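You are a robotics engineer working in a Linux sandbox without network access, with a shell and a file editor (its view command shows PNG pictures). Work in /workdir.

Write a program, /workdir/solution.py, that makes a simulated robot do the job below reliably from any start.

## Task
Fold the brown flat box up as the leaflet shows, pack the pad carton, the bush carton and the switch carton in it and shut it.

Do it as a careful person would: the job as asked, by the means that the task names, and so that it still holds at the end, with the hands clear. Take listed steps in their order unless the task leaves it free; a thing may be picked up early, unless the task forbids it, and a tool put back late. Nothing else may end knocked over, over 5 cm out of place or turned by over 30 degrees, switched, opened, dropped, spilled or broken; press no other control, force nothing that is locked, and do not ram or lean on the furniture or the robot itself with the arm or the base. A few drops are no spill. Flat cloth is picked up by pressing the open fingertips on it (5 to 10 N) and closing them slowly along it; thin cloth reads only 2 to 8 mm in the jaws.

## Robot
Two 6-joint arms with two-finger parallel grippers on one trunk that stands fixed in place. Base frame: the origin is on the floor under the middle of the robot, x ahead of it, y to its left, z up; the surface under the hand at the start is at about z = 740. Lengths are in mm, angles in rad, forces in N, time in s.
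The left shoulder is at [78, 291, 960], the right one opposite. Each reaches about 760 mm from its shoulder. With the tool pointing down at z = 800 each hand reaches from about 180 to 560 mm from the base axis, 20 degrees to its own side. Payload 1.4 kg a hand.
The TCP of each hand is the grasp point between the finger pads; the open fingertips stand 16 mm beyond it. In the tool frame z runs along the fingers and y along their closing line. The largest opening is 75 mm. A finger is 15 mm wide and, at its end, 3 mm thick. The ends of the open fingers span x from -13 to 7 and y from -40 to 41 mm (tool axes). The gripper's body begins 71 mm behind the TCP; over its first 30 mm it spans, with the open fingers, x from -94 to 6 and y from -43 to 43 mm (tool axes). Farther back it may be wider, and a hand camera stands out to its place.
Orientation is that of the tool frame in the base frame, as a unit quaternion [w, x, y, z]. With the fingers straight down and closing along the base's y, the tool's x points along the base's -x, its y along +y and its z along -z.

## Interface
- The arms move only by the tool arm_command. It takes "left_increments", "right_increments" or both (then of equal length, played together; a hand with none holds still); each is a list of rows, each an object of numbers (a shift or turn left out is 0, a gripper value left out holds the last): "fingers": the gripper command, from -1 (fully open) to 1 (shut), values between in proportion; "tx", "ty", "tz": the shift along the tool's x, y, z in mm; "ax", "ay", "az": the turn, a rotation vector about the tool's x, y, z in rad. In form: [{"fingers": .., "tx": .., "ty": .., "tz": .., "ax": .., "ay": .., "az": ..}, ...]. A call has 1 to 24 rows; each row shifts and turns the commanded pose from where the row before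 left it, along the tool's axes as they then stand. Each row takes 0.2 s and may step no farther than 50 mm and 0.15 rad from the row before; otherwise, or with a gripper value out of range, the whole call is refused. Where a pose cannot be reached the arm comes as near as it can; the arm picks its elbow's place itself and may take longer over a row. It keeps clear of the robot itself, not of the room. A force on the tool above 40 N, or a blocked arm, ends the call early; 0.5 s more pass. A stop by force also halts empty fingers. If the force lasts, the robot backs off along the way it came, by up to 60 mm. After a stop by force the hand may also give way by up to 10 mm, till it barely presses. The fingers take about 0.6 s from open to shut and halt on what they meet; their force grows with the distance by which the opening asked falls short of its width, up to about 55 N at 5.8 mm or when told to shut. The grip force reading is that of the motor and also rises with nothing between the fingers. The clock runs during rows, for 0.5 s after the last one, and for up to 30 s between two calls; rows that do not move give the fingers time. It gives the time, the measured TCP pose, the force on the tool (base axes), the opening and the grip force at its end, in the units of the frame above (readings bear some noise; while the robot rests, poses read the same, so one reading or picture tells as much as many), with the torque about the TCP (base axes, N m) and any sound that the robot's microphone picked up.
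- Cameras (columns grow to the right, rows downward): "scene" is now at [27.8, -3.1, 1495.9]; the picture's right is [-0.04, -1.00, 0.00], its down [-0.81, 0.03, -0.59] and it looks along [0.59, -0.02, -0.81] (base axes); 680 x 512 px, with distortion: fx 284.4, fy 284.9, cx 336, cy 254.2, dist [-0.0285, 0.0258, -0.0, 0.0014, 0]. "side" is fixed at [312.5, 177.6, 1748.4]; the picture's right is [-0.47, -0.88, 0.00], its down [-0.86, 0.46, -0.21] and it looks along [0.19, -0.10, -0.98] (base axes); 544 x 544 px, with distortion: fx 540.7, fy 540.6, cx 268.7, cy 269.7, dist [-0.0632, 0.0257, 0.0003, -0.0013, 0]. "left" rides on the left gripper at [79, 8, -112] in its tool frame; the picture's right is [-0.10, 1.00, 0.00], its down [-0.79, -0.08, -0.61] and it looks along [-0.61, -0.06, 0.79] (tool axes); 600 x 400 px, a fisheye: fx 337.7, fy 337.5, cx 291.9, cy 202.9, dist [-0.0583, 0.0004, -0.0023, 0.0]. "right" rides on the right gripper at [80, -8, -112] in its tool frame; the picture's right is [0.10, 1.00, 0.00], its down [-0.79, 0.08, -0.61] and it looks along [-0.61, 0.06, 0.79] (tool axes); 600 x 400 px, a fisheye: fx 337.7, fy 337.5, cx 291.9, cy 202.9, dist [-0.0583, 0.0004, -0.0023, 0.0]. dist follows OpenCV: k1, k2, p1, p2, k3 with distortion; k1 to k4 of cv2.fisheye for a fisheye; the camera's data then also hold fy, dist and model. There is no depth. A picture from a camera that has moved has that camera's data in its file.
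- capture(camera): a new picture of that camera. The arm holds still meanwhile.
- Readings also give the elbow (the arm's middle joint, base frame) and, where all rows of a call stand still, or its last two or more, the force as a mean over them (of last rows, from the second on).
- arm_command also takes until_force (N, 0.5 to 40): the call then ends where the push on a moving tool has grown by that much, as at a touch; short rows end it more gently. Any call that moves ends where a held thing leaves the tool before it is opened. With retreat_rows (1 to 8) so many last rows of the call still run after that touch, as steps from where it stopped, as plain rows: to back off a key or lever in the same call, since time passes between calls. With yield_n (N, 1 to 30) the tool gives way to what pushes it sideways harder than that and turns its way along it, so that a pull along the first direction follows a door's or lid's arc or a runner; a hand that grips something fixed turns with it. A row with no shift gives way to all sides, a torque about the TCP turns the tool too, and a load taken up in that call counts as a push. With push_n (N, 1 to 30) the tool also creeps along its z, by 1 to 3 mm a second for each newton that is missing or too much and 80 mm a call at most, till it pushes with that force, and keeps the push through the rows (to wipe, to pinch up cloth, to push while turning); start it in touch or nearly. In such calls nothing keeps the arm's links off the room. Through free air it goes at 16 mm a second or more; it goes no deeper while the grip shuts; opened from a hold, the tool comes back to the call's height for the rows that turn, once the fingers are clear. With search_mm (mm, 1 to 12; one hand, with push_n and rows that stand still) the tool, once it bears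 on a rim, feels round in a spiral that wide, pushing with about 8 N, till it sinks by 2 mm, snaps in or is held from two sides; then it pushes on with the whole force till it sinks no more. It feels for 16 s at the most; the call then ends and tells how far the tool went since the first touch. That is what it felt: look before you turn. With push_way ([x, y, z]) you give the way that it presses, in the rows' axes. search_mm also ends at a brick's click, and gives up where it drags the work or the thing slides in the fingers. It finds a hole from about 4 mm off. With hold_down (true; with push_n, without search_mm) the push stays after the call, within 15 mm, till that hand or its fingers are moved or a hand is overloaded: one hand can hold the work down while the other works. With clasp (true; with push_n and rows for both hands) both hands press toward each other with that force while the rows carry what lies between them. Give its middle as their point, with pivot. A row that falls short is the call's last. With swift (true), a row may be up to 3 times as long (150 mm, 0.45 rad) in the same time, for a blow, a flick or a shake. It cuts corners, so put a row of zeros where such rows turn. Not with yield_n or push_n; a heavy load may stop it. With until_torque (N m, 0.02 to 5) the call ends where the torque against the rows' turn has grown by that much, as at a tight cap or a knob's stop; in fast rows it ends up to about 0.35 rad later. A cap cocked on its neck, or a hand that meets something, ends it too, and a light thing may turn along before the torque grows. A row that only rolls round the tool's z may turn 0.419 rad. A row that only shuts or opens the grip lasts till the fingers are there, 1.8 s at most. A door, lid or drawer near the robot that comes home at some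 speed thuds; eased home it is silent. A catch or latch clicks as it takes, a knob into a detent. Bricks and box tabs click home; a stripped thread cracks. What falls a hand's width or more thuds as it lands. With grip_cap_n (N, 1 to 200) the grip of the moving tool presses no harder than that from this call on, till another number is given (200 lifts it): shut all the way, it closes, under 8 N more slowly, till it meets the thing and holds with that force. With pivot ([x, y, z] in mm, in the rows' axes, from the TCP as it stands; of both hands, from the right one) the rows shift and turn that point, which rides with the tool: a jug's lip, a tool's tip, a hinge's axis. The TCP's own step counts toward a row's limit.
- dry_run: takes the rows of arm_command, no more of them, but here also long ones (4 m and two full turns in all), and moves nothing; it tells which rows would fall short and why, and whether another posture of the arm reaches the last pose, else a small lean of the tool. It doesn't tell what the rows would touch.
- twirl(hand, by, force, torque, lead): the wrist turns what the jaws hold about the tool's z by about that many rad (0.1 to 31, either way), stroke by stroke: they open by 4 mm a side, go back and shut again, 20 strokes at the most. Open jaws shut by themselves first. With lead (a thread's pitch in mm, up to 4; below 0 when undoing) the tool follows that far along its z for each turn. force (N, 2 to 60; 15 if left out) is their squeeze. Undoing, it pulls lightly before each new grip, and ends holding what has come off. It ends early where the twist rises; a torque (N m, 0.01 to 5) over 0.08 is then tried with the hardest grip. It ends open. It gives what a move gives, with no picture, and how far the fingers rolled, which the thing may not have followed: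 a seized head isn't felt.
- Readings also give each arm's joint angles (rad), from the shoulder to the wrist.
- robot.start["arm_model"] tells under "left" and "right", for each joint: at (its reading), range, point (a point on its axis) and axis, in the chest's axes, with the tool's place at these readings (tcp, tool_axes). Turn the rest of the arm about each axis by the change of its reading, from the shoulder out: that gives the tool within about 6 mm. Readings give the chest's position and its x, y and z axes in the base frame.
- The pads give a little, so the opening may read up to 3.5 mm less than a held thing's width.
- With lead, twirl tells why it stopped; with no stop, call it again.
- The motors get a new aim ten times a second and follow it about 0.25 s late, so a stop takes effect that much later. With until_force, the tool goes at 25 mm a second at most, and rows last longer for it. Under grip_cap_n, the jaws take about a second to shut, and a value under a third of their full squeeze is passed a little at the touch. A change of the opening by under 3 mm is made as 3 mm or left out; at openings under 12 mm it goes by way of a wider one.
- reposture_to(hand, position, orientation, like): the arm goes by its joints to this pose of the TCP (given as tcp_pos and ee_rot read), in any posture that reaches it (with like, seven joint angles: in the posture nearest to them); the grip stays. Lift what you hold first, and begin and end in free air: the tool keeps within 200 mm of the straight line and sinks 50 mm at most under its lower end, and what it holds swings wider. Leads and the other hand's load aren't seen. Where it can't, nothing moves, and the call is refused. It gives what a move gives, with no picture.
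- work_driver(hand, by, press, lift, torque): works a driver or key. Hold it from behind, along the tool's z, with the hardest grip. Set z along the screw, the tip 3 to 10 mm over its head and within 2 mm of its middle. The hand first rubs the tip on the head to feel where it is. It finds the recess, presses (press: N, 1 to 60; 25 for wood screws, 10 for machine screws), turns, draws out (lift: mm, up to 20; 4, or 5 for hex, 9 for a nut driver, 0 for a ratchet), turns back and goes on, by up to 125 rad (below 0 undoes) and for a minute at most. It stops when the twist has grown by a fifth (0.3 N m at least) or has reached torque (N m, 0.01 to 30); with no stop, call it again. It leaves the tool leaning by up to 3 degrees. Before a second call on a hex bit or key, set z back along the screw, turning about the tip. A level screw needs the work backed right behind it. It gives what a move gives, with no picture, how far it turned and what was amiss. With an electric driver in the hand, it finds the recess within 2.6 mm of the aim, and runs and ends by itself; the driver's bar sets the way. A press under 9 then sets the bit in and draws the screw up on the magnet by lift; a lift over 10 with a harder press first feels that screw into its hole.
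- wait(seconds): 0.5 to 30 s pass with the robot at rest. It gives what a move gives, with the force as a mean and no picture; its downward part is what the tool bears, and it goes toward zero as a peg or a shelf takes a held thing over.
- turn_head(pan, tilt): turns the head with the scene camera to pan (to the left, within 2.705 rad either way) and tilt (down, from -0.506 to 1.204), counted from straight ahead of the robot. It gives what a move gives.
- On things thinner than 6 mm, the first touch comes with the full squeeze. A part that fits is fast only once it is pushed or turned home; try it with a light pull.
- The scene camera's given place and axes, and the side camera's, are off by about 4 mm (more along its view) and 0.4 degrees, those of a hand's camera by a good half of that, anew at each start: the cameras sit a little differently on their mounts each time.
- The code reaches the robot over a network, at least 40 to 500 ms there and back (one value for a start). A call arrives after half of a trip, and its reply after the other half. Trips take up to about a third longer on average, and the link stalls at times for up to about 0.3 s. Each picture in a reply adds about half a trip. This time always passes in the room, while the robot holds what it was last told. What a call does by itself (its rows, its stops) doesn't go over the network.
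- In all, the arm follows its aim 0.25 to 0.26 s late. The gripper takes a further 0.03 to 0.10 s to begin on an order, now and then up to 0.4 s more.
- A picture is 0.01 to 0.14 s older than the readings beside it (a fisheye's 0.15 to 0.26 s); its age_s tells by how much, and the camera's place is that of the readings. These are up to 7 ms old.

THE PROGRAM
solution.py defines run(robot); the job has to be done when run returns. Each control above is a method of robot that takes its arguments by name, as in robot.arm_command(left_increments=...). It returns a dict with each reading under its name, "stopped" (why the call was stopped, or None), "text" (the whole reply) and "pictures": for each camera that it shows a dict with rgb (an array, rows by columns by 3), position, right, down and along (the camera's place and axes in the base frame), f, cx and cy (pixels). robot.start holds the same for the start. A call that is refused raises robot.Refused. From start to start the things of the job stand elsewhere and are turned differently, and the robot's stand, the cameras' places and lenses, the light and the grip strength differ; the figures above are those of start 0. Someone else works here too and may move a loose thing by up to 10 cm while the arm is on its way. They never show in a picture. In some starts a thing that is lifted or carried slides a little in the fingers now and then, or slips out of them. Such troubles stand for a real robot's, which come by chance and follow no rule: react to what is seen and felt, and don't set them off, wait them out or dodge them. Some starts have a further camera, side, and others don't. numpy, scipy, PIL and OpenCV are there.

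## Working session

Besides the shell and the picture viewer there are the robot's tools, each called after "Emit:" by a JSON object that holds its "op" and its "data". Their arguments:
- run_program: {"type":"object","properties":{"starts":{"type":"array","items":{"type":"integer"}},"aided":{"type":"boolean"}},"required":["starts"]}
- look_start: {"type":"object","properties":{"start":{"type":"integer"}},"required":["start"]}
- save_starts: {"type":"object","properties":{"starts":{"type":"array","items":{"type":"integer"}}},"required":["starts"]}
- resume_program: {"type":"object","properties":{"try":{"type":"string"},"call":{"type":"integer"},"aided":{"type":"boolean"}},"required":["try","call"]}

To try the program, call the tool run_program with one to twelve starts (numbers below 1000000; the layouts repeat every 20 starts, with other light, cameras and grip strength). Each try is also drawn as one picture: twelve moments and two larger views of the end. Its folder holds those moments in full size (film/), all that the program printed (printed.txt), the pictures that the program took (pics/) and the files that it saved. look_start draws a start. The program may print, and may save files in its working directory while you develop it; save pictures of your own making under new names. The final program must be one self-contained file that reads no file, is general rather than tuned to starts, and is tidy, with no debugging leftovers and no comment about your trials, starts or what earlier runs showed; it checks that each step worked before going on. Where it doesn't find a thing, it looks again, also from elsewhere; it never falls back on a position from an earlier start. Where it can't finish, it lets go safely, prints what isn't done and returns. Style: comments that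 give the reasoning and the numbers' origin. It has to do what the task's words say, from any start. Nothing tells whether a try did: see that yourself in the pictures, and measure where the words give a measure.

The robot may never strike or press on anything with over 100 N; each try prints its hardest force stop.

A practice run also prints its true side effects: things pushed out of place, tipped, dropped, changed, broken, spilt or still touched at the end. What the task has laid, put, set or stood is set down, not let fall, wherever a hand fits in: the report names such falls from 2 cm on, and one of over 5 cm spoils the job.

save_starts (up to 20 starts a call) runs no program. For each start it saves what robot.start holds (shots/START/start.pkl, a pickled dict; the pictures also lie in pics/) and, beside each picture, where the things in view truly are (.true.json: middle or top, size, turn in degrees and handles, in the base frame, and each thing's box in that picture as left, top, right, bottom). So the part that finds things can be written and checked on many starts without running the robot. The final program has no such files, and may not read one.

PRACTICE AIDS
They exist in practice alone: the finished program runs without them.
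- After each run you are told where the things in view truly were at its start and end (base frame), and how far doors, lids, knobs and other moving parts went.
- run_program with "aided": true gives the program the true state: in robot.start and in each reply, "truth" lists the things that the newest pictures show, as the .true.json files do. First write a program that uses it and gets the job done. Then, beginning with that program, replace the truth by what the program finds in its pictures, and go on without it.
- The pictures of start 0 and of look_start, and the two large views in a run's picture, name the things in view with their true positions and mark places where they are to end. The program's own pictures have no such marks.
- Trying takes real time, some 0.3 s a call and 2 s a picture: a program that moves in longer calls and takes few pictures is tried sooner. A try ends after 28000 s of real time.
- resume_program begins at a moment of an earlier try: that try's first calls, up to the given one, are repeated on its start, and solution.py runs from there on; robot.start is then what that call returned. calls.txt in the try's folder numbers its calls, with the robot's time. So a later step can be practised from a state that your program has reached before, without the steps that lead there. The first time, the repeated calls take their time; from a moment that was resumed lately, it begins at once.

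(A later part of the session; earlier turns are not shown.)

Emit:
{"op": "run_program", "data": {"starts": [1032,1043,1044,1045,1046,1048,1049,1050,1051,1052,1054,1055]}}

```text
start 1032: the program ran to its end; ended at 1225 s after 556 calls; force stops 0; side effects: none; picture: runs/136_start1032/film.png
truly, at the start (base frame, mm): brown flat box middle [466.0, -64.0, 741.0], turned 13.0 degrees; pad carton middle [497.0, 339.0, 748.0], turned -63.0 degrees; brown flat box inside top [466.0, -62.0, 743.0], turned 13.0 degrees; bush carton middle [436.0, -369.0, 750.0], turned 81.0 degrees; switch carton middle [304.0, -413.0, 751.0], turned -15.0 degrees; brown flat box left lid wing middle [310.0, 98.0, 741.0], turned to 0.0 degrees (shut 90.0, open 0.0); brown flat box left back ear middle [321.0, 2.0, 741.0], turned to 0.0 degrees (shut 90.0, open 0.0); brown flat box left front ear middle [364.0, -187.0, 741.0], turned to -0.0 degrees (shut 90.0, open 0.0); brown flat box lid middle [424.0, 120.0, 741.0], turned to 0.0 degrees (shut 90.0, open 0.0); brown flat box left side middle [342.0, -92.0, 741.0], turned to 0.0 degrees (shut 90.0, open 0.0); brown flat box back wall middle [444.0, 31.0, 741.0], turned to -0.0 degrees (shut 90.0, open 0.0); brown flat box lid flap middle [404.0, 206.0, 741.0], turned to 0.0 degrees (shut 90.0, open 0.0); brown flat box wall top middle [494.0, -187.0, 741.0], turned to -0.0 degrees (shut 90.0, open 0.0); brown flat box front wall middle [488.0, -159.0, 741.0], turned to -0.0 degrees (shut 90.0, open 0.0); brown flat box inner wall middle [500.0, -215.0, 741.0], turned to -0.0 degrees (shut 90.0, open 0.0); brown flat box right lid wing middle [536.0, 149.0, 741.0], turned to 0.0 degrees (shut 90.0, open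 0.0)
truly, at the end (base frame, mm): brown flat box middle [367.0, -5.0, 741.0], turned 0.0 degrees; pad carton middle [368.0, -3.0, 751.0], turned -89.0 degrees; brown flat box inside top [367.0, -3.0, 743.0], turned 0.0 degrees; bush carton middle [425.0, 0.0, 753.0], turned -90.0 degrees; switch carton middle [308.0, 2.0, 754.0], turned 90.0 degrees; brown flat box wall top middle [367.0, -73.0, 793.0], turned to 84.0 degrees (shut 90.0, open 0.0); brown flat box left front ear middle [295.0, -73.0, 766.0], turned to 89.6 degrees (shut 90.0, open 0.0); brown flat box front wall middle [367.0, -76.0, 767.0], turned to 89.5 degrees (shut 90.0, open 0.0); brown flat box left back ear middle [295.0, 64.0, 766.0], turned to 89.6 degrees (shut 90.0, open 0.0); brown flat box back wall middle [367.0, 68.0, 767.0], turned to 87.7 degrees (shut 90.0, open 0.0); brown flat box inner wall middle [367.0, -69.0, 768.0], turned to 95.1 degrees (shut 90.0, open 0.0); brown flat box lid flap middle [367.0, -65.0, 765.0], turned to 84.6 degrees (shut 90.0, open 0.0); brown flat box right front ear middle [438.0, -73.0, 766.0], turned to 89.6 degrees (shut 90.0, open 0.0); brown flat box right back ear middle [440.0, 64.0, 766.0], turned to 89.5 degrees (shut 90.0, open 0.0)
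truly, parts that move: brown flat box left lid wing turns from 90 (shut) to 0 (open) degrees: 0 at the start, 0 to 155.1 on the way, 91.6 at the end; brown flat box left back ear turns from 90 (shut) to 0 (open) degrees: 0 at the start, -67.4 to 164.3 on the way, 89.6 at the end; brown flat box left front ear turns from 90 (shut) to 0 (open) degrees: -0 at the start, -67.5 to 166.6 on the way, 89.6 at the end; brown flat box lid turns from 90 (shut) to 0 (open) degrees: 0 at the start, -1.9 to 95.2 on the way, 95.1 at the end; brown flat box left side turns from 90 (shut) to 0 (open) degrees: 0 at the start, 0 to 157.5 on the way, 91.3 at the end; brown flat box back wall turns from 90 (shut) to 0 (open) degrees: -0 at the start, -8 to 90.5 on the way, 87.7 at the end; brown flat box lid flap turns from 90 (shut) to 0 (open) degrees: 0 at the start, -19.8 to 122.4 on the way, 84.6 at the end; brown flat box wall top turns from 90 (shut) to 0 (open) degrees: -0 at the start, -0.2 to 98.5 on the way, 84 at the end
The box is folded, packed and shut.

start 1043: the program ran to its end; ended at 1012 s after 517 calls; force stops 0; side effects: none; picture: runs/136_start1043/film.png
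truly, at the start (base frame, mm): brown flat box middle [372.0, -136.0, 741.0], turned 152.0 degrees; pad carton middle [528.0, 155.0, 748.0], turned -164.0 degrees; brown flat box inside top [371.0, -138.0, 743.0], turned 152.0 degrees; bush carton middle [579.0, -421.0, 750.0], turned -161.0 degrees; switch carton middle [492.0, -385.0, 751.0], turned 1.0 degrees; brown flat box lid middle [282.0, -303.0, 741.0], turned to 0.0 degrees (shut 90.0, open 0.0); brown flat box right front ear middle [306.0, 10.0, 741.0], turned to -0.0 degrees (shut 90.0, open 0.0); brown flat box right side middle [260.0, -76.0, 741.0], turned to 0.0 degrees (shut 90.0, open 0.0); brown flat box back wall middle [325.0, -222.0, 741.0], turned to -0.0 degrees (shut 90.0, open 0.0); brown flat box lid flap middle [240.0, -380.0, 741.0], turned to 0.0 degrees (shut 90.0, open 0.0); brown flat box right lid wing middle [178.0, -250.0, 741.0], turned to 0.0 degrees (shut 90.0, open 0.0); brown flat box left lid wing middle [382.0, -361.0, 741.0], turned to 0.0 degrees (shut 90.0, open 0.0); brown flat box right back ear middle [214.0, -161.0, 741.0], turned to 0.0 degrees (shut 90.0, open 0.0); brown flat box front wall middle [418.0, -51.0, 741.0], turned to -0.0 degrees (shut 90.0, open 0.0); brown flat box wall top middle [431.0, -25.0, 741.0], turned to -0.0 degrees (shut 90.0, open 0.0); brown flat box inner wall middle [445.0, 0.0, 741.0], turned to -0.0 degrees (shut 90.0, open 0.0)
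truly, at the end (base frame, mm): brown flat box middle [370.0, 1.0, 741.0], turned 180.0 degrees; pad carton middle [373.0, -2.0, 751.0], turned 89.0 degrees; brown flat box inside top [370.0, 0.0, 743.0], turned 180.0 degrees; bush carton middle [429.0, -4.0, 753.0], turned -90.0 degrees; switch carton middle [312.0, -3.0, 754.0], turned 90.0 degrees; brown flat box wall top middle [371.0, 70.0, 793.0], turned to 84.0 degrees (shut 90.0, open 0.0); brown flat box front wall middle [371.0, 73.0, 767.0], turned to 89.5 degrees (shut 90.0, open 0.0); brown flat box right back ear middle [297.0, -66.0, 767.0], turned to 90.4 degrees (shut 90.0, open 0.0); brown flat box back wall middle [370.0, -71.0, 767.0], turned to 87.7 degrees (shut 90.0, open 0.0); brown flat box inner wall middle [371.0, 66.0, 768.0], turned to 95.1 degrees (shut 90.0, open 0.0); brown flat box lid flap middle [371.0, 62.0, 768.0], turned to 85.8 degrees (shut 90.0, open 0.0); brown flat box left front ear middle [442.0, 69.0, 766.0], turned to 89.6 degrees (shut 90.0, open 0.0); brown flat box left back ear middle [442.0, -67.0, 766.0], turned to 90.7 degrees (shut 90.0, open 0.0)
truly, parts that move: brown flat box lid turns from 90 (shut) to 0 (open) degrees: 0 at the start, -2.2 to 93.9 on the way, 93.9 at the end; brown flat box right front ear turns from 90 (shut) to 0 (open) degrees: -0 at the start, -43.5 to 166.4 on the way, 89.6 at the end; brown flat box right side turns from 90 (shut) to 0 (open) degrees: 0 at the start, 0 to 150.5 on the way, 90.7 at the end; brown flat box back wall turns from 90 (shut) to 0 (open) degrees: -0 at the start, -9.9 to 90.5 on the way, 87.7 at the end; brown flat box lid flap turns from 90 (shut) to 0 (open) degrees: 0 at the start, -19.3 to 123.3 on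 the way, 85.8 at the end; brown flat box right lid wing turns from 90 (shut) to 0 (open) degrees: 0 at the start, 0 to 154.6 on the way, 92.1 at the end; brown flat box left lid wing turns from 90 (shut) to 0 (open) degrees: 0 at the start, -0.5 to 159.8 on the way, 93.8 at the end; brown flat box right back ear turns from 90 (shut) to 0 (open) degrees: 0 at the start, -43.4 to 156.6 on the way, 90.4 at the end
The box is folded, packed and shut.

start 1044: the program ran to its end; ended at 1211 s after 552 calls; force stops 0; side effects: none; picture: runs/136_start1044/film.png
truly, at the start (base frame, mm): brown flat box middle [295.0, -14.0, 741.0], turned -178.0 degrees; pad carton middle [271.0, 326.0, 748.0], turned 116.0 degrees; brown flat box inside top [295.0, -16.0, 743.0], turned -178.0 degrees; bush carton middle [503.0, -250.0, 750.0], turned -6.0 degrees; switch carton middle [396.0, -402.0, 751.0], turned 65.0 degrees; brown flat box front wall middle [291.0, 83.0, 741.0], turned to -0.0 degrees (shut 90.0, open 0.0); brown flat box wall top middle [290.0, 112.0, 741.0], turned to -0.0 degrees (shut 90.0, open 0.0); brown flat box inner wall middle [289.0, 140.0, 741.0], turned to -0.0 degrees (shut 90.0, open 0.0); brown flat box left front ear middle [418.0, 89.0, 741.0], turned to -0.0 degrees (shut 90.0, open 0.0); brown flat box left side middle [422.0, -9.0, 741.0], turned to 0.0 degrees (shut 90.0, open 0.0); brown flat box right front ear middle [164.0, 78.0, 741.0], turned to -0.0 degrees (shut 90.0, open 0.0); brown flat box right side middle [168.0, -19.0, 741.0], turned to 0.0 degrees (shut 90.0, open 0.0); brown flat box back wall middle [299.0, -111.0, 741.0], turned to -0.0 degrees (shut 90.0, open 0.0); brown flat box lid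 flap middle [306.0, -291.0, 741.0], turned to 0.0 degrees (shut 90.0, open 0.0); brown flat box lid middle [303.0, -203.0, 741.0], turned to 0.0 degrees (shut 90.0, open 0.0); brown flat box left back ear middle [426.0, -106.0, 741.0], turned to 0.0 degrees (shut 90.0, open 0.0)
truly, at the end (base frame, mm): brown flat box middle [368.0, 8.0, 741.0], turned -179.0 degrees; brown flat box inside top [368.0, 7.0, 743.0], turned -179.0 degrees; bush carton middle [427.0, 8.0, 753.0], turned 91.0 degrees; switch carton middle [311.0, 6.0, 754.0], turned -89.0 degrees; brown flat box wall top middle [367.0, 77.0, 793.0], turned to 83.7 degrees (shut 90.0, open 0.0); brown flat box right front ear middle [295.0, 76.0, 767.0], turned to 89.6 degrees (shut 90.0, open 0.0); brown flat box front wall middle [367.0, 80.0, 767.0], turned to 89.5 degrees (shut 90.0, open 0.0); brown flat box inner wall middle [367.0, 73.0, 768.0], turned to 95.4 degrees (shut 90.0, open 0.0); brown flat box lid flap middle [367.0, 69.0, 769.0], turned to 86.6 degrees (shut 90.0, open 0.0); brown flat box right back ear middle [296.0, -59.0, 767.0], turned to 92.6 degrees (shut 90.0, open 0.0); brown flat box back wall middle [369.0, -64.0, 767.0], turned to 87.9 degrees (shut 90.0, open 0.0); brown flat box left front ear middle [439.0, 78.0, 766.0], turned to 89.6 degrees (shut 90.0, open 0.0); brown flat box left back ear middle [441.0, -57.0, 766.0], turned to 92.8 degrees (shut 90.0, open 0.0)
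truly, parts that move: brown flat box front wall turns from 90 (shut) to 0 (open) degrees: -0 at the start, -2.8 to 90.7 on the way, 89.5 at the end; brown flat box wall top turns from 90 (shut) to 0 (open) degrees: -0 at the start, -0.3 to 98.6 on the way, 83.7 at the end; brown flat box inner wall turns from 90 (shut) to 0 (open) degrees: -0 at the start, -0 to 110.2 on the way, 95.4 at the end; brown flat box left front ear turns from 90 (shut) to 0 (open) degrees: -0 at the start, -75.2 to 156.2 on the way, 89.6 at the end; brown flat box left side turns from 90 (shut) to 0 (open) degrees: 0 at the start, 0 to 159.9 on the way, 91.3 at the end; brown flat box right front ear turns from 90 (shut) to 0 (open) degrees: -0 at the start, -32.2 to 164.6 on the way, 89.6 at the end; brown flat box right side turns from 90 (shut) to 0 (open) degrees: 0 at the start, 0 to 147.8 on the way, 90.7 at the end; brown flat box back wall turns from 90 (shut) to 0 (open) degrees: -0 at the start, -7.3 to 90.6 on the way, 87.9 at the end
The box is folded, packed and shut.

start 1045: the program ran to its end; ended at 1135 s after 566 calls; force stops 0; side effects: none; picture: runs/136_start1045/film.png
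truly, at the start (base frame, mm): brown flat box middle [336.0, -81.0, 741.0], turned 167.0 degrees; pad carton middle [535.0, 195.0, 748.0], turned -36.0 degrees; brown flat box inside top [336.0, -83.0, 743.0], turned 167.0 degrees; bush carton middle [541.0, -308.0, 750.0], turned -63.0 degrees; switch carton middle [542.0, -86.0, 751.0], turned -76.0 degrees; brown flat box right front ear middle [234.0, 43.0, 741.0], turned to -0.0 degrees (shut 90.0, open 0.0); brown flat box left lid wing middle [406.0, -294.0, 741.0], turned to 0.0 degrees (shut 90.0, open 0.0); brown flat box lid middle [294.0, -265.0, 741.0], turned to -0.0 degrees (shut 90.0, open 0.0); brown flat box left back ear middle [438.0, -204.0, 741.0], turned to 0.0 degrees (shut 90.0, open 0.0); brown flat box wall top middle [365.0, 42.0, 741.0], turned to -0.0 degrees (shut 90.0, open 0.0); brown flat box back wall middle [314.0, -176.0, 741.0], turned to -0.0 degrees (shut 90.0, open 0.0); brown flat box front wall middle [358.0, 14.0, 741.0], turned to -0.0 degrees (shut 90.0, open 0.0); brown flat box inner wall middle [371.0, 70.0, 741.0], turned to -0.0 degrees (shut 90.0, open 0.0); brown flat box right side middle [212.0, -52.0, 741.0], turned to 0.0 degrees (shut 90.0, open 0.0); brown flat box lid flap middle [274.0, -351.0, 741.0], turned to 0.0 degrees (shut 90.0, open 0.0); brown flat box left side middle [460.0, -110.0, 741.0], turned to 0.0 degrees (shut 90.0, open 0.0)
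truly, at the end (base frame, mm): brown flat box middle [369.0, -2.0, 741.0], turned -180.0 degrees; pad carton middle [367.0, -6.0, 751.0], turned -91.0 degrees; brown flat box inside top [369.0, -4.0, 743.0], turned -180.0 degrees; bush carton middle [427.0, -8.0, 753.0], turned 90.0 degrees; switch carton middle [312.0, -5.0, 754.0], turned 90.0 degrees; brown flat box wall top middle [368.0, 66.0, 793.0], turned to 83.7 degrees (shut 90.0, open 0.0); brown flat box right front ear middle [296.0, 66.0, 767.0], turned to 89.6 degrees (shut 90.0, open 0.0); brown flat box front wall middle [368.0, 70.0, 767.0], turned to 89.5 degrees (shut 90.0, open 0.0); brown flat box right back ear middle [296.0, -70.0, 767.0], turned to 90.6 degrees (shut 90.0, open 0.0); brown flat box inner wall middle [368.0, 62.0, 768.0], turned to 95.4 degrees (shut 90.0, open 0.0); brown flat box back wall middle [369.0, -75.0, 767.0], turned to 87.7 degrees (shut 90.0, open 0.0); brown flat box lid flap middle [368.0, 58.0, 767.0], turned to 85.8 degrees (shut 90.0, open 0.0); brown flat box left front ear middle [440.0, 66.0, 767.0], turned to 89.6 degrees (shut 90.0, open 0.0); brown flat box left back ear middle [441.0, -70.0, 767.0], turned to 90.6 degrees (shut 90.0, open 0.0)
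truly, parts that move: brown flat box right front ear turns from 90 (shut) to 0 (open) degrees: -0 at the start, -48.9 to 165.6 on the way, 89.6 at the end; brown flat box left lid wing turns from 90 (shut) to 0 (open) degrees: 0 at the start, -1.2 to 160.1 on the way, 91.8 at the end; brown flat box lid turns from 90 (shut) to 0 (open) degrees: -0 at the start, -1.4 to 94 on the way, 94 at the end; brown flat box left back ear turns from 90 (shut) to 0 (open) degrees: 0 at the start, -76.2 to 159.7 on the way, 90.6 at the end; brown flat box wall top turns from 90 (shut) to 0 (open) degrees: -0 at the start, -0.2 to 98.5 on the way, 83.7 at the end; brown flat box back wall turns from 90 (shut) to 0 (open) degrees: -0 at the start, -8.9 to 90.5 on the way, 87.7 at the end; brown flat box front wall turns from 90 (shut) to 0 (open) degrees: -0 at the start, -9.1 to 90.6 on the way, 89.5 at the end; brown flat box inner wall turns from 90 (shut) to 0 (open) degrees: -0 at the start, -0 to 110.3 on the way, 95.4 at the end
The box is folded, packed and shut.

start 1046: the program ran to its end; ended at 1216 s after 589 calls; force stops 0; side effects: none; picture: runs/136_start1046/film.png
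truly, at the start (base frame, mm): brown flat box middle [304.0, -101.0, 741.0], turned 169.0 degrees; pad carton middle [392.0, 236.0, 748.0], turned -143.0 degrees; brown flat box inside top [304.0, -103.0, 743.0], turned 169.0 degrees; bush carton middle [342.0, -546.0, 750.0], turned 17.0 degrees; switch carton middle [469.0, -445.0, 751.0], turned 177.0 degrees; brown flat box wall top middle [329.0, 22.0, 741.0], turned to -0.0 degrees (shut 90.0, open 0.0); brown flat box front wall middle [323.0, -6.0, 741.0], turned to -0.0 degrees (shut 90.0, open 0.0); brown flat box inner wall middle [334.0, 50.0, 741.0], turned to -0.0 degrees (shut 90.0, open 0.0); brown flat box right front ear middle [198.0, 19.0, 741.0], turned to -0.0 degrees (shut 90.0, open 0.0); brown flat box lid flap middle [250.0, -373.0, 741.0], turned to 0.0 degrees (shut 90.0, open 0.0); brown flat box right side middle [179.0, -76.0, 741.0], turned to 0.0 degrees (shut 90.0, open 0.0); brown flat box lid middle [267.0, -287.0, 741.0], turned to -0.0 degrees (shut 90.0, open 0.0); brown flat box left lid wing middle [380.0, -313.0, 741.0], turned to 0.0 degrees (shut 90.0, open 0.0); brown flat box left front ear middle [448.0, -31.0, 741.0], turned to -0.0 degrees (shut 90.0, open 0.0); brown flat box right lid wing middle [152.0, -267.0, 741.0], turned to 0.0 degrees (shut 90.0, open 0.0); brown flat box left side middle [429.0, -126.0, 741.0], turned to 0.0 degrees (shut 90.0, open 0.0)
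truly, at the end (base frame, mm): brown flat box middle [372.0, 1.0, 741.0], turned 180.0 degrees; pad carton middle [374.0, -4.0, 751.0], turned 90.0 degrees; brown flat box inside top [372.0, -1.0, 743.0], turned 180.0 degrees; bush carton middle [431.0, -5.0, 753.0], turned -90.0 degrees; switch carton middle [312.0, 0.0, 754.0], turned -90.0 degrees; brown flat box wall top middle [372.0, 70.0, 793.0], turned to 82.1 degrees (shut 90.0, open 0.0); brown flat box right front ear middle [299.0, 70.0, 767.0], turned to 89.6 degrees (shut 90.0, open 0.0); brown flat box right back ear middle [298.0, -67.0, 767.0], turned to 89.7 degrees (shut 90.0, open 0.0); brown flat box front wall middle [372.0, 73.0, 767.0], turned to 89.5 degrees (shut 90.0, open 0.0); brown flat box back wall middle [371.0, -71.0, 767.0], turned to 87.7 degrees (shut 90.0, open 0.0); brown flat box inner wall middle [372.0, 66.0, 768.0], turned to 97.0 degrees (shut 90.0, open 0.0); brown flat box lid flap middle [372.0, 61.0, 768.0], turned to 85.8 degrees (shut 90.0, open 0.0); brown flat box left front ear middle [444.0, 69.0, 767.0], turned to 89.6 degrees (shut 90.0, open 0.0); brown flat box left back ear middle [444.0, -67.0, 767.0], turned to 89.6 degrees (shut 90.0, open 0.0)
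truly, parts that move: brown flat box wall top turns from 90 (shut) to 0 (open) degrees: -0 at the start, -0.3 to 98.4 on the way, 82.1 at the end; brown flat box front wall turns from 90 (shut) to 0 (open) degrees: -0 at the start, -6.7 to 90.6 on the way, 89.5 at the end; brown flat box inner wall turns from 90 (shut) to 0 (open) degrees: -0 at the start, -0 to 109.8 on the way, 97 at the end; brown flat box right front ear turns from 90 (shut) to 0 (open) degrees: -0 at the start, -28.9 to 164.9 on the way, 89.6 at the end; brown flat box lid flap turns from 90 (shut) to 0 (open) degrees: 0 at the start, -20 to 123 on the way, 85.8 at the end; brown flat box right side turns from 90 (shut) to 0 (open) degrees: 0 at the start, 0 to 147 on the way, 89.6 at the end; brown flat box lid turns from 90 (shut) to 0 (open) degrees: -0 at the start, -1.4 to 94 on the way, 94 at the end; brown flat box left lid wing turns from 90 (shut) to 0 (open) degrees: 0 at the start, -1.1 to 157.9 on the way, 92.1 at the end
fold in the back ears: ('ear', -1, 1) stands at 84 degrees
pack the bush carton: the bush carton slipped out of the fingers
pack the bush carton: the bush carton does not lie in the box
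The box is folded, packed and shut.

start 1048: the program ran to its end; ended at 1004 s after 519 calls; force stops 0; side effects: none; picture: runs/136_start1048/film.png
truly, at the start (base frame, mm): brown flat box middle [375.0, -43.0, 741.0], turned 166.0 degrees; pad carton middle [607.0, 274.0, 748.0], turned -127.0 degrees; brown flat box inside top [374.0, -45.0, 743.0], turned 166.0 degrees; bush carton middle [419.0, -402.0, 750.0], turned -11.0 degrees; switch carton middle [446.0, -513.0, 751.0], turned 72.0 degrees; brown flat box lid flap middle [309.0, -312.0, 741.0], turned to 0.0 degrees (shut 90.0, open 0.0); brown flat box right front ear middle [275.0, 82.0, 741.0], turned to -0.0 degrees (shut 90.0, open 0.0); brown flat box right side middle [251.0, -13.0, 741.0], turned to 0.0 degrees (shut 90.0, open 0.0); brown flat box lid middle [330.0, -227.0, 741.0], turned to -0.0 degrees (shut 90.0, open 0.0); brown flat box left lid wing middle [442.0, -258.0, 741.0], turned to 0.0 degrees (shut 90.0, open 0.0); brown flat box front wall middle [398.0, 51.0, 741.0], turned to -0.0 degrees (shut 90.0, open 0.0); brown flat box wall top middle [405.0, 79.0, 741.0], turned to -0.0 degrees (shut 90.0, open 0.0); brown flat box right lid wing middle [216.0, -202.0, 741.0], turned to 0.0 degrees (shut 90.0, open 0.0); brown flat box inner wall middle [411.0, 107.0, 741.0], turned to -0.0 degrees (shut 90.0, open 0.0); brown flat box back wall middle [352.0, -138.0, 741.0], turned to -0.0 degrees (shut 90.0, open 0.0); brown flat box right back ear middle [228.0, -107.0, 741.0], turned to 0.0 degrees (shut 90.0, open 0.0)
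truly, at the end (base frame, mm): brown flat box middle [371.0, 9.0, 741.0], turned -179.0 degrees; pad carton middle [369.0, 9.0, 751.0], turned 91.0 degrees; brown flat box inside top [371.0, 8.0, 743.0], turned -179.0 degrees; switch carton middle [310.0, 6.0, 754.0], turned -89.0 degrees; brown flat box wall top middle [370.0, 78.0, 793.0], turned to 84.2 degrees (shut 90.0, open 0.0); brown flat box right front ear middle [298.0, 77.0, 767.0], turned to 89.6 degrees (shut 90.0, open 0.0); brown flat box front wall middle [370.0, 81.0, 767.0], turned to 89.5 degrees (shut 90.0, open 0.0); brown flat box inner wall middle [370.0, 74.0, 768.0], turned to 95.0 degrees (shut 90.0, open 0.0); brown flat box lid flap middle [370.0, 70.0, 769.0], turned to 86.2 degrees (shut 90.0, open 0.0); brown flat box right back ear middle [298.0, -60.0, 767.0], turned to 89.7 degrees (shut 90.0, open 0.0); brown flat box back wall middle [371.0, -63.0, 767.0], turned to 87.6 degrees (shut 90.0, open 0.0); brown flat box left front ear middle [441.0, 79.0, 766.0], turned to 89.6 degrees (shut 90.0, open 0.0); brown flat box left back ear middle [444.0, -58.0, 766.0], turned to 90.1 degrees (shut 90.0, open 0.0)
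truly, parts that move: brown flat box lid flap turns from 90 (shut) to 0 (open) degrees: 0 at the start, -19.8 to 124.3 on the way, 86.2 at the end; brown flat box right front ear turns from 90 (shut) to 0 (open) degrees: -0 at the start, -35.7 to 164.7 on the way, 89.6 at the end; brown flat box right side turns from 90 (shut) to 0 (open) degrees: 0 at the start, 0 to 148.6 on the way, 89.9 at the end; brown flat box lid turns from 90 (shut) to 0 (open) degrees: -0 at the start, -1.5 to 93.5 on the way, 93.5 at the end; brown flat box left lid wing turns from 90 (shut) to 0 (open) degrees: 0 at the start, -0.8 to 157.3 on the way, 92.9 at the end; brown flat box front wall turns from 90 (shut) to 0 (open) degrees: -0 at the start, -6.8 to 90.6 on the way, 89.5 at the end; brown flat box wall top turns from 90 (shut) to 0 (open) degrees: -0 at the start, -0.2 to 98.3 on the way, 84.2 at the end; brown flat box right lid wing turns from 90 (shut) to 0 (open) degrees: 0 at the start, 0 to 159 on the way, 92.8 at the end
The box is folded, packed and shut.

start 1049: the program ran to its end; ended at 1088 s after 528 calls; force stops 0; side effects: none; picture: runs/136_start1049/film.png
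truly, at the start (base frame, mm): brown flat box middle [355.0, 121.0, 741.0], turned -165.0 degrees; pad carton middle [384.0, 497.0, 748.0], turned -124.0 degrees; brown flat box inside top [356.0, 120.0, 743.0], turned -165.0 degrees; bush carton middle [355.0, -316.0, 750.0], turned -28.0 degrees; switch carton middle [445.0, -251.0, 751.0], turned 69.0 degrees; brown flat box right lid wing middle [294.0, -95.0, 741.0], turned to 0.0 degrees (shut 90.0, open 0.0); brown flat box right back ear middle [259.0, -6.0, 741.0], turned to 0.0 degrees (shut 90.0, open 0.0); brown flat box front wall middle [329.0, 215.0, 741.0], turned to -0.0 degrees (shut 90.0, open 0.0); brown flat box lid middle [406.0, -61.0, 741.0], turned to -0.0 degrees (shut 90.0, open 0.0); brown flat box back wall middle [381.0, 28.0, 741.0], turned to -0.0 degrees (shut 90.0, open 0.0); brown flat box wall top middle [322.0, 243.0, 741.0], turned to -0.0 degrees (shut 90.0, open 0.0); brown flat box right side middle [233.0, 87.0, 741.0], turned to 0.0 degrees (shut 90.0, open 0.0); brown flat box right front ear middle [207.0, 181.0, 741.0], turned to -0.0 degrees (shut 90.0, open 0.0); brown flat box inner wall middle [314.0, 270.0, 741.0], turned to -0.0 degrees (shut 90.0, open 0.0); brown flat box lid flap middle [429.0, -145.0, 741.0], turned to 0.0 degrees (shut 90.0, open 0.0); brown flat box left front ear middle [452.0, 249.0, 741.0], turned to -0.0 degrees (shut 90.0, open 0.0)
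truly, at the end (base frame, mm): brown flat box middle [368.0, 4.0, 741.0], turned -179.0 degrees; pad carton middle [369.0, 0.0, 751.0], turned 91.0 degrees; brown flat box inside top [368.0, 2.0, 743.0], turned -179.0 degrees; bush carton middle [427.0, 3.0, 753.0], turned 92.0 degrees; switch carton middle [309.0, 3.0, 754.0], turned -89.0 degrees; brown flat box wall top middle [366.0, 73.0, 793.0], turned to 81.4 degrees (shut 90.0, open 0.0); brown flat box right back ear middle [297.0, -66.0, 767.0], turned to 89.7 degrees (shut 90.0, open 0.0); brown flat box right front ear middle [295.0, 71.0, 767.0], turned to 89.6 degrees (shut 90.0, open 0.0); brown flat box front wall middle [366.0, 76.0, 767.0], turned to 89.5 degrees (shut 90.0, open 0.0); brown flat box back wall middle [369.0, -69.0, 767.0], turned to 87.6 degrees (shut 90.0, open 0.0); brown flat box inner wall middle [367.0, 69.0, 768.0], turned to 97.7 degrees (shut 90.0, open 0.0); brown flat box lid flap middle [367.0, 64.0, 767.0], turned to 85.7 degrees (shut 90.0, open 0.0); brown flat box left front ear middle [438.0, 74.0, 766.0], turned to 89.6 degrees (shut 90.0, open 0.0); brown flat box left back ear middle [442.0, -63.0, 766.0], turned to 89.8 degrees (shut 90.0, open 0.0)
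truly, parts that move: brown flat box right lid wing turns from 90 (shut) to 0 (open) degrees: 0 at the start, 0 to 156.1 on the way, 92.9 at the end; brown flat box right back ear turns from 90 (shut) to 0 (open) degrees: 0 at the start, -34.7 to 157.7 on the way, 89.7 at the end; brown flat box front wall turns from 90 (shut) to 0 (open) degrees: -0 at the start, -6.5 to 90.6 on the way, 89.5 at the end; brown flat box lid turns from 90 (shut) to 0 (open) degrees: -0 at the start, -1.8 to 94 on the way, 94 at the end; brown flat box back wall turns from 90 (shut) to 0 (open) degrees: -0 at the start, -3.9 to 90.5 on the way, 87.6 at the end; brown flat box wall top turns from 90 (shut) to 0 (open) degrees: -0 at the start, -0.2 to 98.6 on the way, 81.4 at the end; brown flat box right side turns from 90 (shut) to 0 (open) degrees: 0 at the start, 0 to 148.4 on the way, 90.9 at the end; brown flat box right front ear turns from 90 (shut) to 0 (open) degrees: -0 at the start, -34.8 to 166.3 on the way, 89.6 at the end
The box is folded, packed and shut.

start 1050: the program ran to its end; ended at 1014 s after 523 calls; force stops 0; side effects: none; picture: runs/136_start1050/film.png
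truly, at the start (base frame, mm): brown flat box middle [443.0, 50.0, 741.0], turned 158.0 degrees; pad carton middle [398.0, 358.0, 748.0], turned 176.0 degrees; brown flat box inside top [442.0, 49.0, 743.0], turned 158.0 degrees; bush carton middle [504.0, -366.0, 750.0], turned -2.0 degrees; switch carton middle [586.0, -403.0, 751.0], turned 154.0 degrees; brown flat box right side middle [325.0, 97.0, 741.0], turned to 0.0 degrees (shut 90.0, open 0.0); brown flat box right lid wing middle [264.0, -86.0, 741.0], turned to 0.0 degrees (shut 90.0, open 0.0); brown flat box lid middle [373.0, -126.0, 741.0], turned to -0.0 degrees (shut 90.0, open 0.0); brown flat box lid flap middle [341.0, -207.0, 741.0], turned to 0.0 degrees (shut 90.0, open 0.0); brown flat box right front ear middle [361.0, 188.0, 741.0], turned to -0.0 degrees (shut 90.0, open 0.0); brown flat box right back ear middle [289.0, 7.0, 741.0], turned to 0.0 degrees (shut 90.0, open 0.0); brown flat box back wall middle [407.0, -40.0, 741.0], turned to -0.0 degrees (shut 90.0, open 0.0); brown flat box front wall middle [479.0, 141.0, 741.0], turned to -0.0 degrees (shut 90.0, open 0.0); brown flat box left lid wing middle [480.0, -171.0, 741.0], turned to 0.0 degrees (shut 90.0, open 0.0); brown flat box wall top middle [489.0, 168.0, 741.0], turned to -0.0 degrees (shut 90.0, open 0.0); brown flat box inner wall middle [500.0, 194.0, 741.0], turned to -0.0 degrees (shut 90.0, open 0.0)
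truly, at the end (base frame, mm): brown flat box middle [399.0, 2.0, 741.0], turned -180.0 degrees; pad carton middle [395.0, -1.0, 751.0], turned 88.0 degrees; brown flat box inside top [399.0, 1.0, 743.0], turned -180.0 degrees; bush carton middle [453.0, 3.0, 753.0], turned 91.0 degrees; switch carton middle [336.0, 1.0, 754.0], turned -89.0 degrees; brown flat box wall top middle [399.0, 71.0, 793.0], turned to 83.2 degrees (shut 90.0, open 0.0); brown flat box right front ear middle [327.0, 70.0, 767.0], turned to 89.6 degrees (shut 90.0, open 0.0); brown flat box right back ear middle [327.0, -66.0, 767.0], turned to 89.7 degrees (shut 90.0, open 0.0); brown flat box front wall middle [399.0, 74.0, 767.0], turned to 89.5 degrees (shut 90.0, open 0.0); brown flat box back wall middle [399.0, -70.0, 767.0], turned to 87.7 degrees (shut 90.0, open 0.0); brown flat box inner wall middle [399.0, 67.0, 768.0], turned to 95.9 degrees (shut 90.0, open 0.0); brown flat box lid flap middle [399.0, 62.0, 768.0], turned to 85.9 degrees (shut 90.0, open 0.0); brown flat box left front ear middle [471.0, 71.0, 767.0], turned to 89.6 degrees (shut 90.0, open 0.0); brown flat box left back ear middle [473.0, -66.0, 767.0], turned to 89.6 degrees (shut 90.0, open 0.0)
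truly, parts that move: brown flat box right side turns from 90 (shut) to 0 (open) degrees: 0 at the start, 0 to 158.3 on the way, 90.5 at the end; brown flat box right lid wing turns from 90 (shut) to 0 (open) degrees: 0 at the start, 0 to 157.3 on the way, 93.7 at the end; brown flat box lid turns from 90 (shut) to 0 (open) degrees: -0 at the start, -2.1 to 93.9 on the way, 93.9 at the end; brown flat box lid flap turns from 90 (shut) to 0 (open) degrees: 0 at the start, -19.9 to 123.9 on the way, 85.9 at the end; brown flat box right front ear turns from 90 (shut) to 0 (open) degrees: -0 at the start, -70.3 to 165.7 on the way, 89.6 at the end; brown flat box right back ear turns from 90 (shut) to 0 (open) degrees: 0 at the start, -70.3 to 158 on the way, 89.7 at the end; brown flat box back wall turns from 90 (shut) to 0 (open) degrees: -0 at the start, -1.1 to 90.5 on the way, 87.7 at the end; brown flat box front wall turns from 90 (shut) to 0 (open) degrees: -0 at the start, -9.1 to 90.6 on the way, 89.5 at the end
The box is folded, packed and shut.

start 1051: the program ran to its end; ended at 1026 s after 526 calls; force stops 0; side effects: none; picture: runs/136_start1051/film.png
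truly, at the start (base frame, mm): brown flat box middle [356.0, 7.0, 741.0], turned 39.0 degrees; pad carton middle [311.0, 376.0, 748.0], turned 164.0 degrees; brown flat box inside top [355.0, 8.0, 743.0], turned 39.0 degrees; bush carton middle [397.0, -226.0, 750.0], turned -14.0 degrees; switch carton middle [510.0, -332.0, 751.0], turned 177.0 degrees; brown flat box back wall middle [295.0, 82.0, 741.0], turned to -0.0 degrees (shut 90.0, open 0.0); brown flat box right back ear middle [393.0, 162.0, 741.0], turned to 0.0 degrees (shut 90.0, open 0.0); brown flat box lid middle [236.0, 153.0, 741.0], turned to -0.0 degrees (shut 90.0, open 0.0); brown flat box right lid wing middle [324.0, 229.0, 741.0], turned to 0.0 degrees (shut 90.0, open 0.0); brown flat box right side middle [455.0, 87.0, 741.0], turned to 0.0 degrees (shut 90.0, open 0.0); brown flat box left back ear middle [197.0, 1.0, 741.0], turned to 0.0 degrees (shut 90.0, open 0.0); brown flat box left front ear middle [320.0, -149.0, 741.0], turned to -0.0 degrees (shut 90.0, open 0.0); brown flat box left lid wing middle [144.0, 82.0, 741.0], turned to 0.0 degrees (shut 90.0, open 0.0); brown flat box lid flap middle [181.0, 221.0, 741.0], turned to 0.0 degrees (shut 90.0, open 0.0); brown flat box left side middle [258.0, -74.0, 741.0], turned to 0.0 degrees (shut 90.0, open 0.0); brown flat box front wall middle [418.0, -68.0, 741.0], turned to -0.0 degrees (shut 90.0, open 0.0)
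truly, at the end (base frame, mm): brown flat box middle [367.0, -7.0, 741.0], turned 0.0 degrees; pad carton middle [369.0, -5.0, 751.0], turned 90.0 degrees; brown flat box inside top [367.0, -6.0, 743.0], turned 0.0 degrees; bush carton middle [426.0, -4.0, 753.0], turned 90.0 degrees; switch carton middle [309.0, -3.0, 754.0], turned -90.0 degrees; brown flat box wall top middle [367.0, -76.0, 793.0], turned to 84.1 degrees (shut 90.0, open 0.0); brown flat box left front ear middle [295.0, -76.0, 767.0], turned to 89.6 degrees (shut 90.0, open 0.0); brown flat box left back ear middle [294.0, 61.0, 767.0], turned to 89.6 degrees (shut 90.0, open 0.0); brown flat box front wall middle [367.0, -79.0, 767.0], turned to 89.5 degrees (shut 90.0, open 0.0); brown flat box back wall middle [367.0, 65.0, 767.0], turned to 87.6 degrees (shut 90.0, open 0.0); brown flat box inner wall middle [367.0, -72.0, 768.0], turned to 95.0 degrees (shut 90.0, open 0.0); brown flat box lid flap middle [367.0, -68.0, 769.0], turned to 86.5 degrees (shut 90.0, open 0.0); brown flat box right front ear middle [439.0, -76.0, 766.0], turned to 89.6 degrees (shut 90.0, open 0.0); brown flat box right back ear middle [439.0, 61.0, 766.0], turned to 89.9 degrees (shut 90.0, open 0.0)
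truly, parts that move: brown flat box back wall turns from 90 (shut) to 0 (open) degrees: -0 at the start, -11.2 to 90.5 on the way, 87.6 at the end; brown flat box right back ear turns from 90 (shut) to 0 (open) degrees: 0 at the start, -74.9 to 159.1 on the way, 89.9 at the end; brown flat box lid turns from 90 (shut) to 0 (open) degrees: -0 at the start, -1.7 to 93.2 on the way, 93.2 at the end; brown flat box right lid wing turns from 90 (shut) to 0 (open) degrees: 0 at the start, -1 to 156.7 on the way, 92.1 at the end; brown flat box right side turns from 90 (shut) to 0 (open) degrees: 0 at the start, 0 to 159.8 on the way, 91.4 at the end; brown flat box left back ear turns from 90 (shut) to 0 (open) degrees: 0 at the start, -28.8 to 156.6 on the way, 89.6 at the end; brown flat box left front ear turns from 90 (shut) to 0 (open) degrees: -0 at the start, -28.9 to 166.2 on the way, 89.6 at the end; brown flat box left lid wing turns from 90 (shut) to 0 (open) degrees: 0 at the start, 0 to 154.4 on the way, 92 at the end
The box is folded, packed and shut.

start 1052: the program ran to its end; ended at 1128 s after 574 calls; force stops 0; side effects: none; picture: runs/136_start1052/film.png
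truly, at the start (base frame, mm): brown flat box middle [466.0, -64.0, 741.0], turned 13.0 degrees; pad carton middle [497.0, 339.0, 748.0], turned -63.0 degrees; brown flat box inside top [466.0, -62.0, 743.0], turned 13.0 degrees; bush carton middle [436.0, -369.0, 750.0], turned 81.0 degrees; switch carton middle [304.0, -413.0, 751.0], turned -15.0 degrees; brown flat box left front ear middle [364.0, -187.0, 741.0], turned to -0.0 degrees (shut 90.0, open 0.0); brown flat box left lid wing middle [310.0, 98.0, 741.0], turned to 0.0 degrees (shut 90.0, open 0.0); brown flat box inner wall middle [500.0, -215.0, 741.0], turned to -0.0 degrees (shut 90.0, open 0.0); brown flat box left back ear middle [321.0, 2.0, 741.0], turned to 0.0 degrees (shut 90.0, open 0.0); brown flat box wall top middle [494.0, -187.0, 741.0], turned to -0.0 degrees (shut 90.0, open 0.0); brown flat box front wall middle [488.0, -159.0, 741.0], turned to -0.0 degrees (shut 90.0, open 0.0); brown flat box lid middle [424.0, 120.0, 741.0], turned to 0.0 degrees (shut 90.0, open 0.0); brown flat box back wall middle [444.0, 31.0, 741.0], turned to -0.0 degrees (shut 90.0, open 0.0); brown flat box lid flap middle [404.0, 206.0, 741.0], turned to 0.0 degrees (shut 90.0, open 0.0); brown flat box left side middle [342.0, -92.0, 741.0], turned to 0.0 degrees (shut 90.0, open 0.0); brown flat box right lid wing middle [536.0, 149.0, 741.0], turned to 0.0 degrees (shut 90.0, open 0.0)
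truly, at the end (base frame, mm): brown flat box middle [360.0, -13.0, 741.0], turned -1.0 degrees; pad carton middle [361.0, -12.0, 751.0], turned -91.0 degrees; brown flat box inside top [360.0, -11.0, 743.0], turned -1.0 degrees; bush carton middle [419.0, -17.0, 753.0], turned -91.0 degrees; switch carton middle [303.0, -10.0, 754.0], turned 89.0 degrees; brown flat box wall top middle [359.0, -82.0, 793.0], turned to 82.5 degrees (shut 90.0, open 0.0); brown flat box left front ear middle [287.0, -80.0, 767.0], turned to 89.6 degrees (shut 90.0, open 0.0); brown flat box front wall middle [359.0, -85.0, 767.0], turned to 89.5 degrees (shut 90.0, open 0.0); brown flat box inner wall middle [359.0, -78.0, 768.0], turned to 96.6 degrees (shut 90.0, open 0.0); brown flat box lid flap middle [360.0, -73.0, 766.0], turned to 85.2 degrees (shut 90.0, open 0.0); brown flat box left back ear middle [288.0, 56.0, 767.0], turned to 90.0 degrees (shut 90.0, open 0.0); brown flat box back wall middle [362.0, 60.0, 767.0], turned to 87.7 degrees (shut 90.0, open 0.0); brown flat box right front ear middle [432.0, -83.0, 767.0], turned to 89.6 degrees (shut 90.0, open 0.0); brown flat box right back ear middle [434.0, 54.0, 767.0], turned to 90.3 degrees (shut 90.0, open 0.0)
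truly, parts that move: brown flat box left front ear turns from 90 (shut) to 0 (open) degrees: -0 at the start, -27.9 to 166.5 on the way, 89.6 at the end; brown flat box left lid wing turns from 90 (shut) to 0 (open) degrees: 0 at the start, 0 to 154.4 on the way, 92 at the end; brown flat box inner wall turns from 90 (shut) to 0 (open) degrees: -0 at the start, -0 to 110.6 on the way, 96.6 at the end; brown flat box left back ear turns from 90 (shut) to 0 (open) degrees: 0 at the start, -27.9 to 157.5 on the way, 90 at the end; brown flat box wall top turns from 90 (shut) to 0 (open) degrees: -0 at the start, -0.2 to 98.3 on the way, 82.5 at the end; brown flat box front wall turns from 90 (shut) to 0 (open) degrees: -0 at the start, -6.4 to 90.6 on the way, 89.5 at the end; brown flat box lid turns from 90 (shut) to 0 (open) degrees: 0 at the start, -1.3 to 94.5 on the way, 94.5 at the end; brown flat box back wall turns from 90 (shut) to 0 (open) degrees: -0 at the start, -3.2 to 90.5 on the way, 87.7 at the end
pack the bush carton: the bush carton is not under the hand
pack the bush carton: the bush carton does not lie in the box
The box is folded, packed and shut.

start 1054: the program ran to its end; ended at 1112 s after 523 calls; force stops 0; side effects: none; picture: runs/136_start1054/film.png
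truly, at the start (base frame, mm): brown flat box middle [358.0, 51.0, 741.0], turned 147.0 degrees; pad carton middle [500.0, 396.0, 748.0], turned -151.0 degrees; brown flat box inside top [358.0, 50.0, 743.0], turned 147.0 degrees; bush carton middle [432.0, -231.0, 750.0], turned -146.0 degrees; switch carton middle [329.0, -381.0, 751.0], turned -82.0 degrees; brown flat box left lid wing middle [351.0, -174.0, 741.0], turned to 0.0 degrees (shut 90.0, open 0.0); brown flat box left back ear middle [412.0, -99.0, 741.0], turned to 0.0 degrees (shut 90.0, open 0.0); brown flat box lid middle [255.0, -108.0, 741.0], turned to -0.0 degrees (shut 90.0, open 0.0); brown flat box back wall middle [305.0, -31.0, 741.0], turned to -0.0 degrees (shut 90.0, open 0.0); brown flat box lid flap middle [207.0, -181.0, 741.0], turned to 0.0 degrees (shut 90.0, open 0.0); brown flat box left side middle [465.0, -18.0, 741.0], turned to 0.0 degrees (shut 90.0, open 0.0); brown flat box right lid wing middle [156.0, -47.0, 741.0], turned to 0.0 degrees (shut 90.0, open 0.0); brown flat box right back ear middle [199.0, 39.0, 741.0], turned to 0.0 degrees (shut 90.0, open 0.0); brown flat box right front ear middle [305.0, 202.0, 741.0], turned to -0.0 degrees (shut 90.0, open 0.0); brown flat box left front ear middle [518.0, 63.0, 741.0], turned to -0.0 degrees (shut 90.0, open 0.0); brown flat box front wall middle [412.0, 133.0, 741.0], turned to -0.0 degrees (shut 90.0, open 0.0)
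truly, at the end (base frame, mm): brown flat box middle [372.0, -3.0, 741.0], turned -180.0 degrees; pad carton middle [370.0, -8.0, 751.0], turned 90.0 degrees; brown flat box inside top [372.0, -5.0, 743.0], turned -180.0 degrees; bush carton middle [431.0, -3.0, 753.0], turned -89.0 degrees; switch carton middle [314.0, -4.0, 754.0], turned 90.0 degrees; brown flat box right back ear middle [299.0, -72.0, 767.0], turned to 90.0 degrees (shut 90.0, open 0.0); brown flat box back wall middle [372.0, -76.0, 767.0], turned to 87.6 degrees (shut 90.0, open 0.0); brown flat box wall top middle [371.0, 65.0, 793.0], turned to 83.9 degrees (shut 90.0, open 0.0); brown flat box right front ear middle [299.0, 65.0, 767.0], turned to 89.6 degrees (shut 90.0, open 0.0); brown flat box front wall middle [371.0, 68.0, 767.0], turned to 89.5 degrees (shut 90.0, open 0.0); brown flat box inner wall middle [371.0, 61.0, 768.0], turned to 95.3 degrees (shut 90.0, open 0.0); brown flat box lid flap middle [371.0, 57.0, 768.0], turned to 86.1 degrees (shut 90.0, open 0.0); brown flat box left back ear middle [444.0, -71.0, 766.0], turned to 90.0 degrees (shut 90.0, open 0.0); brown flat box left front ear middle [443.0, 65.0, 766.0], turned to 89.6 degrees (shut 90.0, open 0.0)
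truly, parts that move: brown flat box left lid wing turns from 90 (shut) to 0 (open) degrees: 0 at the start, -0.9 to 158 on the way, 92.9 at the end; brown flat box left back ear turns from 90 (shut) to 0 (open) degrees: 0 at the start, -75.6 to 162.1 on the way, 90 at the end; brown flat box lid turns from 90 (shut) to 0 (open) degrees: -0 at the start, -1.2 to 93.7 on the way, 93.7 at the end; brown flat box back wall turns from 90 (shut) to 0 (open) degrees: -0 at the start, -10 to 90.5 on the way, 87.6 at the end; brown flat box lid flap turns from 90 (shut) to 0 (open) degrees: 0 at the start, -19.6 to 123.1 on the way, 86.1 at the end; brown flat box left side turns from 90 (shut) to 0 (open) degrees: 0 at the start, 0 to 160 on the way, 91.3 at the end; brown flat box right lid wing turns from 90 (shut) to 0 (open) degrees: 0 at the start, 0 to 155.5 on the way, 92.8 at the end; brown flat box right back ear turns from 90 (shut) to 0 (open) degrees: 0 at the start, -27.2 to 161.1 on the way, 90 at the end
The box is folded, packed and shut.

start 1055: the program ran to its end; ended at 1091 s after 539 calls; force stops 0; side effects: none; picture: runs/136_start1055/film.png
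truly, at the start (base frame, mm): brown flat box middle [280.0, 196.0, 741.0], turned -157.0 degrees; pad carton middle [398.0, 462.0, 748.0], turned 147.0 degrees; brown flat box inside top [280.0, 195.0, 743.0], turned -157.0 degrees; bush carton middle [590.0, -127.0, 750.0], turned 112.0 degrees; switch carton middle [402.0, -322.0, 751.0], turned 45.0 degrees; brown flat box lid flap middle [389.0, -58.0, 741.0], turned to 0.0 degrees (shut 90.0, open 0.0); brown flat box left side middle [397.0, 246.0, 741.0], turned to 0.0 degrees (shut 90.0, open 0.0); brown flat box right lid wing middle [249.0, -26.0, 741.0], turned to 0.0 degrees (shut 90.0, open 0.0); brown flat box front wall middle [241.0, 286.0, 741.0], turned to -0.0 degrees (shut 90.0, open 0.0); brown flat box lid middle [355.0, 22.0, 741.0], turned to -0.0 degrees (shut 90.0, open 0.0); brown flat box left front ear middle [358.0, 336.0, 741.0], turned to -0.0 degrees (shut 90.0, open 0.0); brown flat box wall top middle [230.0, 312.0, 741.0], turned to -0.0 degrees (shut 90.0, open 0.0); brown flat box back wall middle [318.0, 107.0, 741.0], turned to -0.0 degrees (shut 90.0, open 0.0); brown flat box left back ear middle [435.0, 158.0, 741.0], turned to 0.0 degrees (shut 90.0, open 0.0); brown flat box inner wall middle [219.0, 338.0, 741.0], turned to -0.0 degrees (shut 90.0, open 0.0); brown flat box right side middle [163.0, 146.0, 741.0], turned to 0.0 degrees (shut 90.0, open 0.0)
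truly, at the end (base frame, mm): brown flat box middle [364.0, -1.0, 741.0], turned -179.0 degrees; pad carton middle [366.0, -4.0, 751.0], turned 91.0 degrees; brown flat box inside top [364.0, -2.0, 743.0], turned -179.0 degrees; bush carton middle [423.0, -4.0, 753.0], turned -89.0 degrees; switch carton middle [307.0, -3.0, 754.0], turned 91.0 degrees; brown flat box wall top middle [363.0, 68.0, 793.0], turned to 81.9 degrees (shut 90.0, open 0.0); brown flat box right back ear middle [292.0, -69.0, 766.0], turned to 91.3 degrees (shut 90.0, open 0.0); brown flat box back wall middle [365.0, -73.0, 767.0], turned to 87.7 degrees (shut 90.0, open 0.0); brown flat box front wall middle [363.0, 71.0, 767.0], turned to 89.5 degrees (shut 90.0, open 0.0); brown flat box inner wall middle [363.0, 64.0, 768.0], turned to 97.2 degrees (shut 90.0, open 0.0); brown flat box lid flap middle [363.0, 60.0, 770.0], turned to 86.8 degrees (shut 90.0, open 0.0); brown flat box left front ear middle [434.0, 69.0, 766.0], turned to 89.6 degrees (shut 90.0, open 0.0); brown flat box left back ear middle [437.0, -67.0, 766.0], turned to 91.4 degrees (shut 90.0, open 0.0)
truly, parts that move: brown flat box lid flap turns from 90 (shut) to 0 (open) degrees: 0 at the start, -19.8 to 124.1 on the way, 86.8 at the end; brown flat box left side turns from 90 (shut) to 0 (open) degrees: 0 at the start, 0 to 160.2 on the way, 91.4 at the end; brown flat box right lid wing turns from 90 (shut) to 0 (open) degrees: 0 at the start, 0 to 158.2 on the way, 92.8 at the end; brown flat box front wall turns from 90 (shut) to 0 (open) degrees: -0 at the start, -5.5 to 90.7 on the way, 89.5 at the end; brown flat box lid turns from 90 (shut) to 0 (open) degrees: -0 at the start, -2.2 to 93 on the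 way, 93 at the end; brown flat box left front ear turns from 90 (shut) to 0 (open) degrees: -0 at the start, -76.4 to 160 on the way, 89.6 at the end; brown flat box wall top turns from 90 (shut) to 0 (open) degrees: -0 at the start, -0.2 to 98.7 on the way, 81.9 at the end; brown flat box back wall turns from 90 (shut) to 0 (open) degrees: -0 at the start, -10.9 to 90.5 on the way, 87.7 at the end
The box is folded, packed and shut.
```

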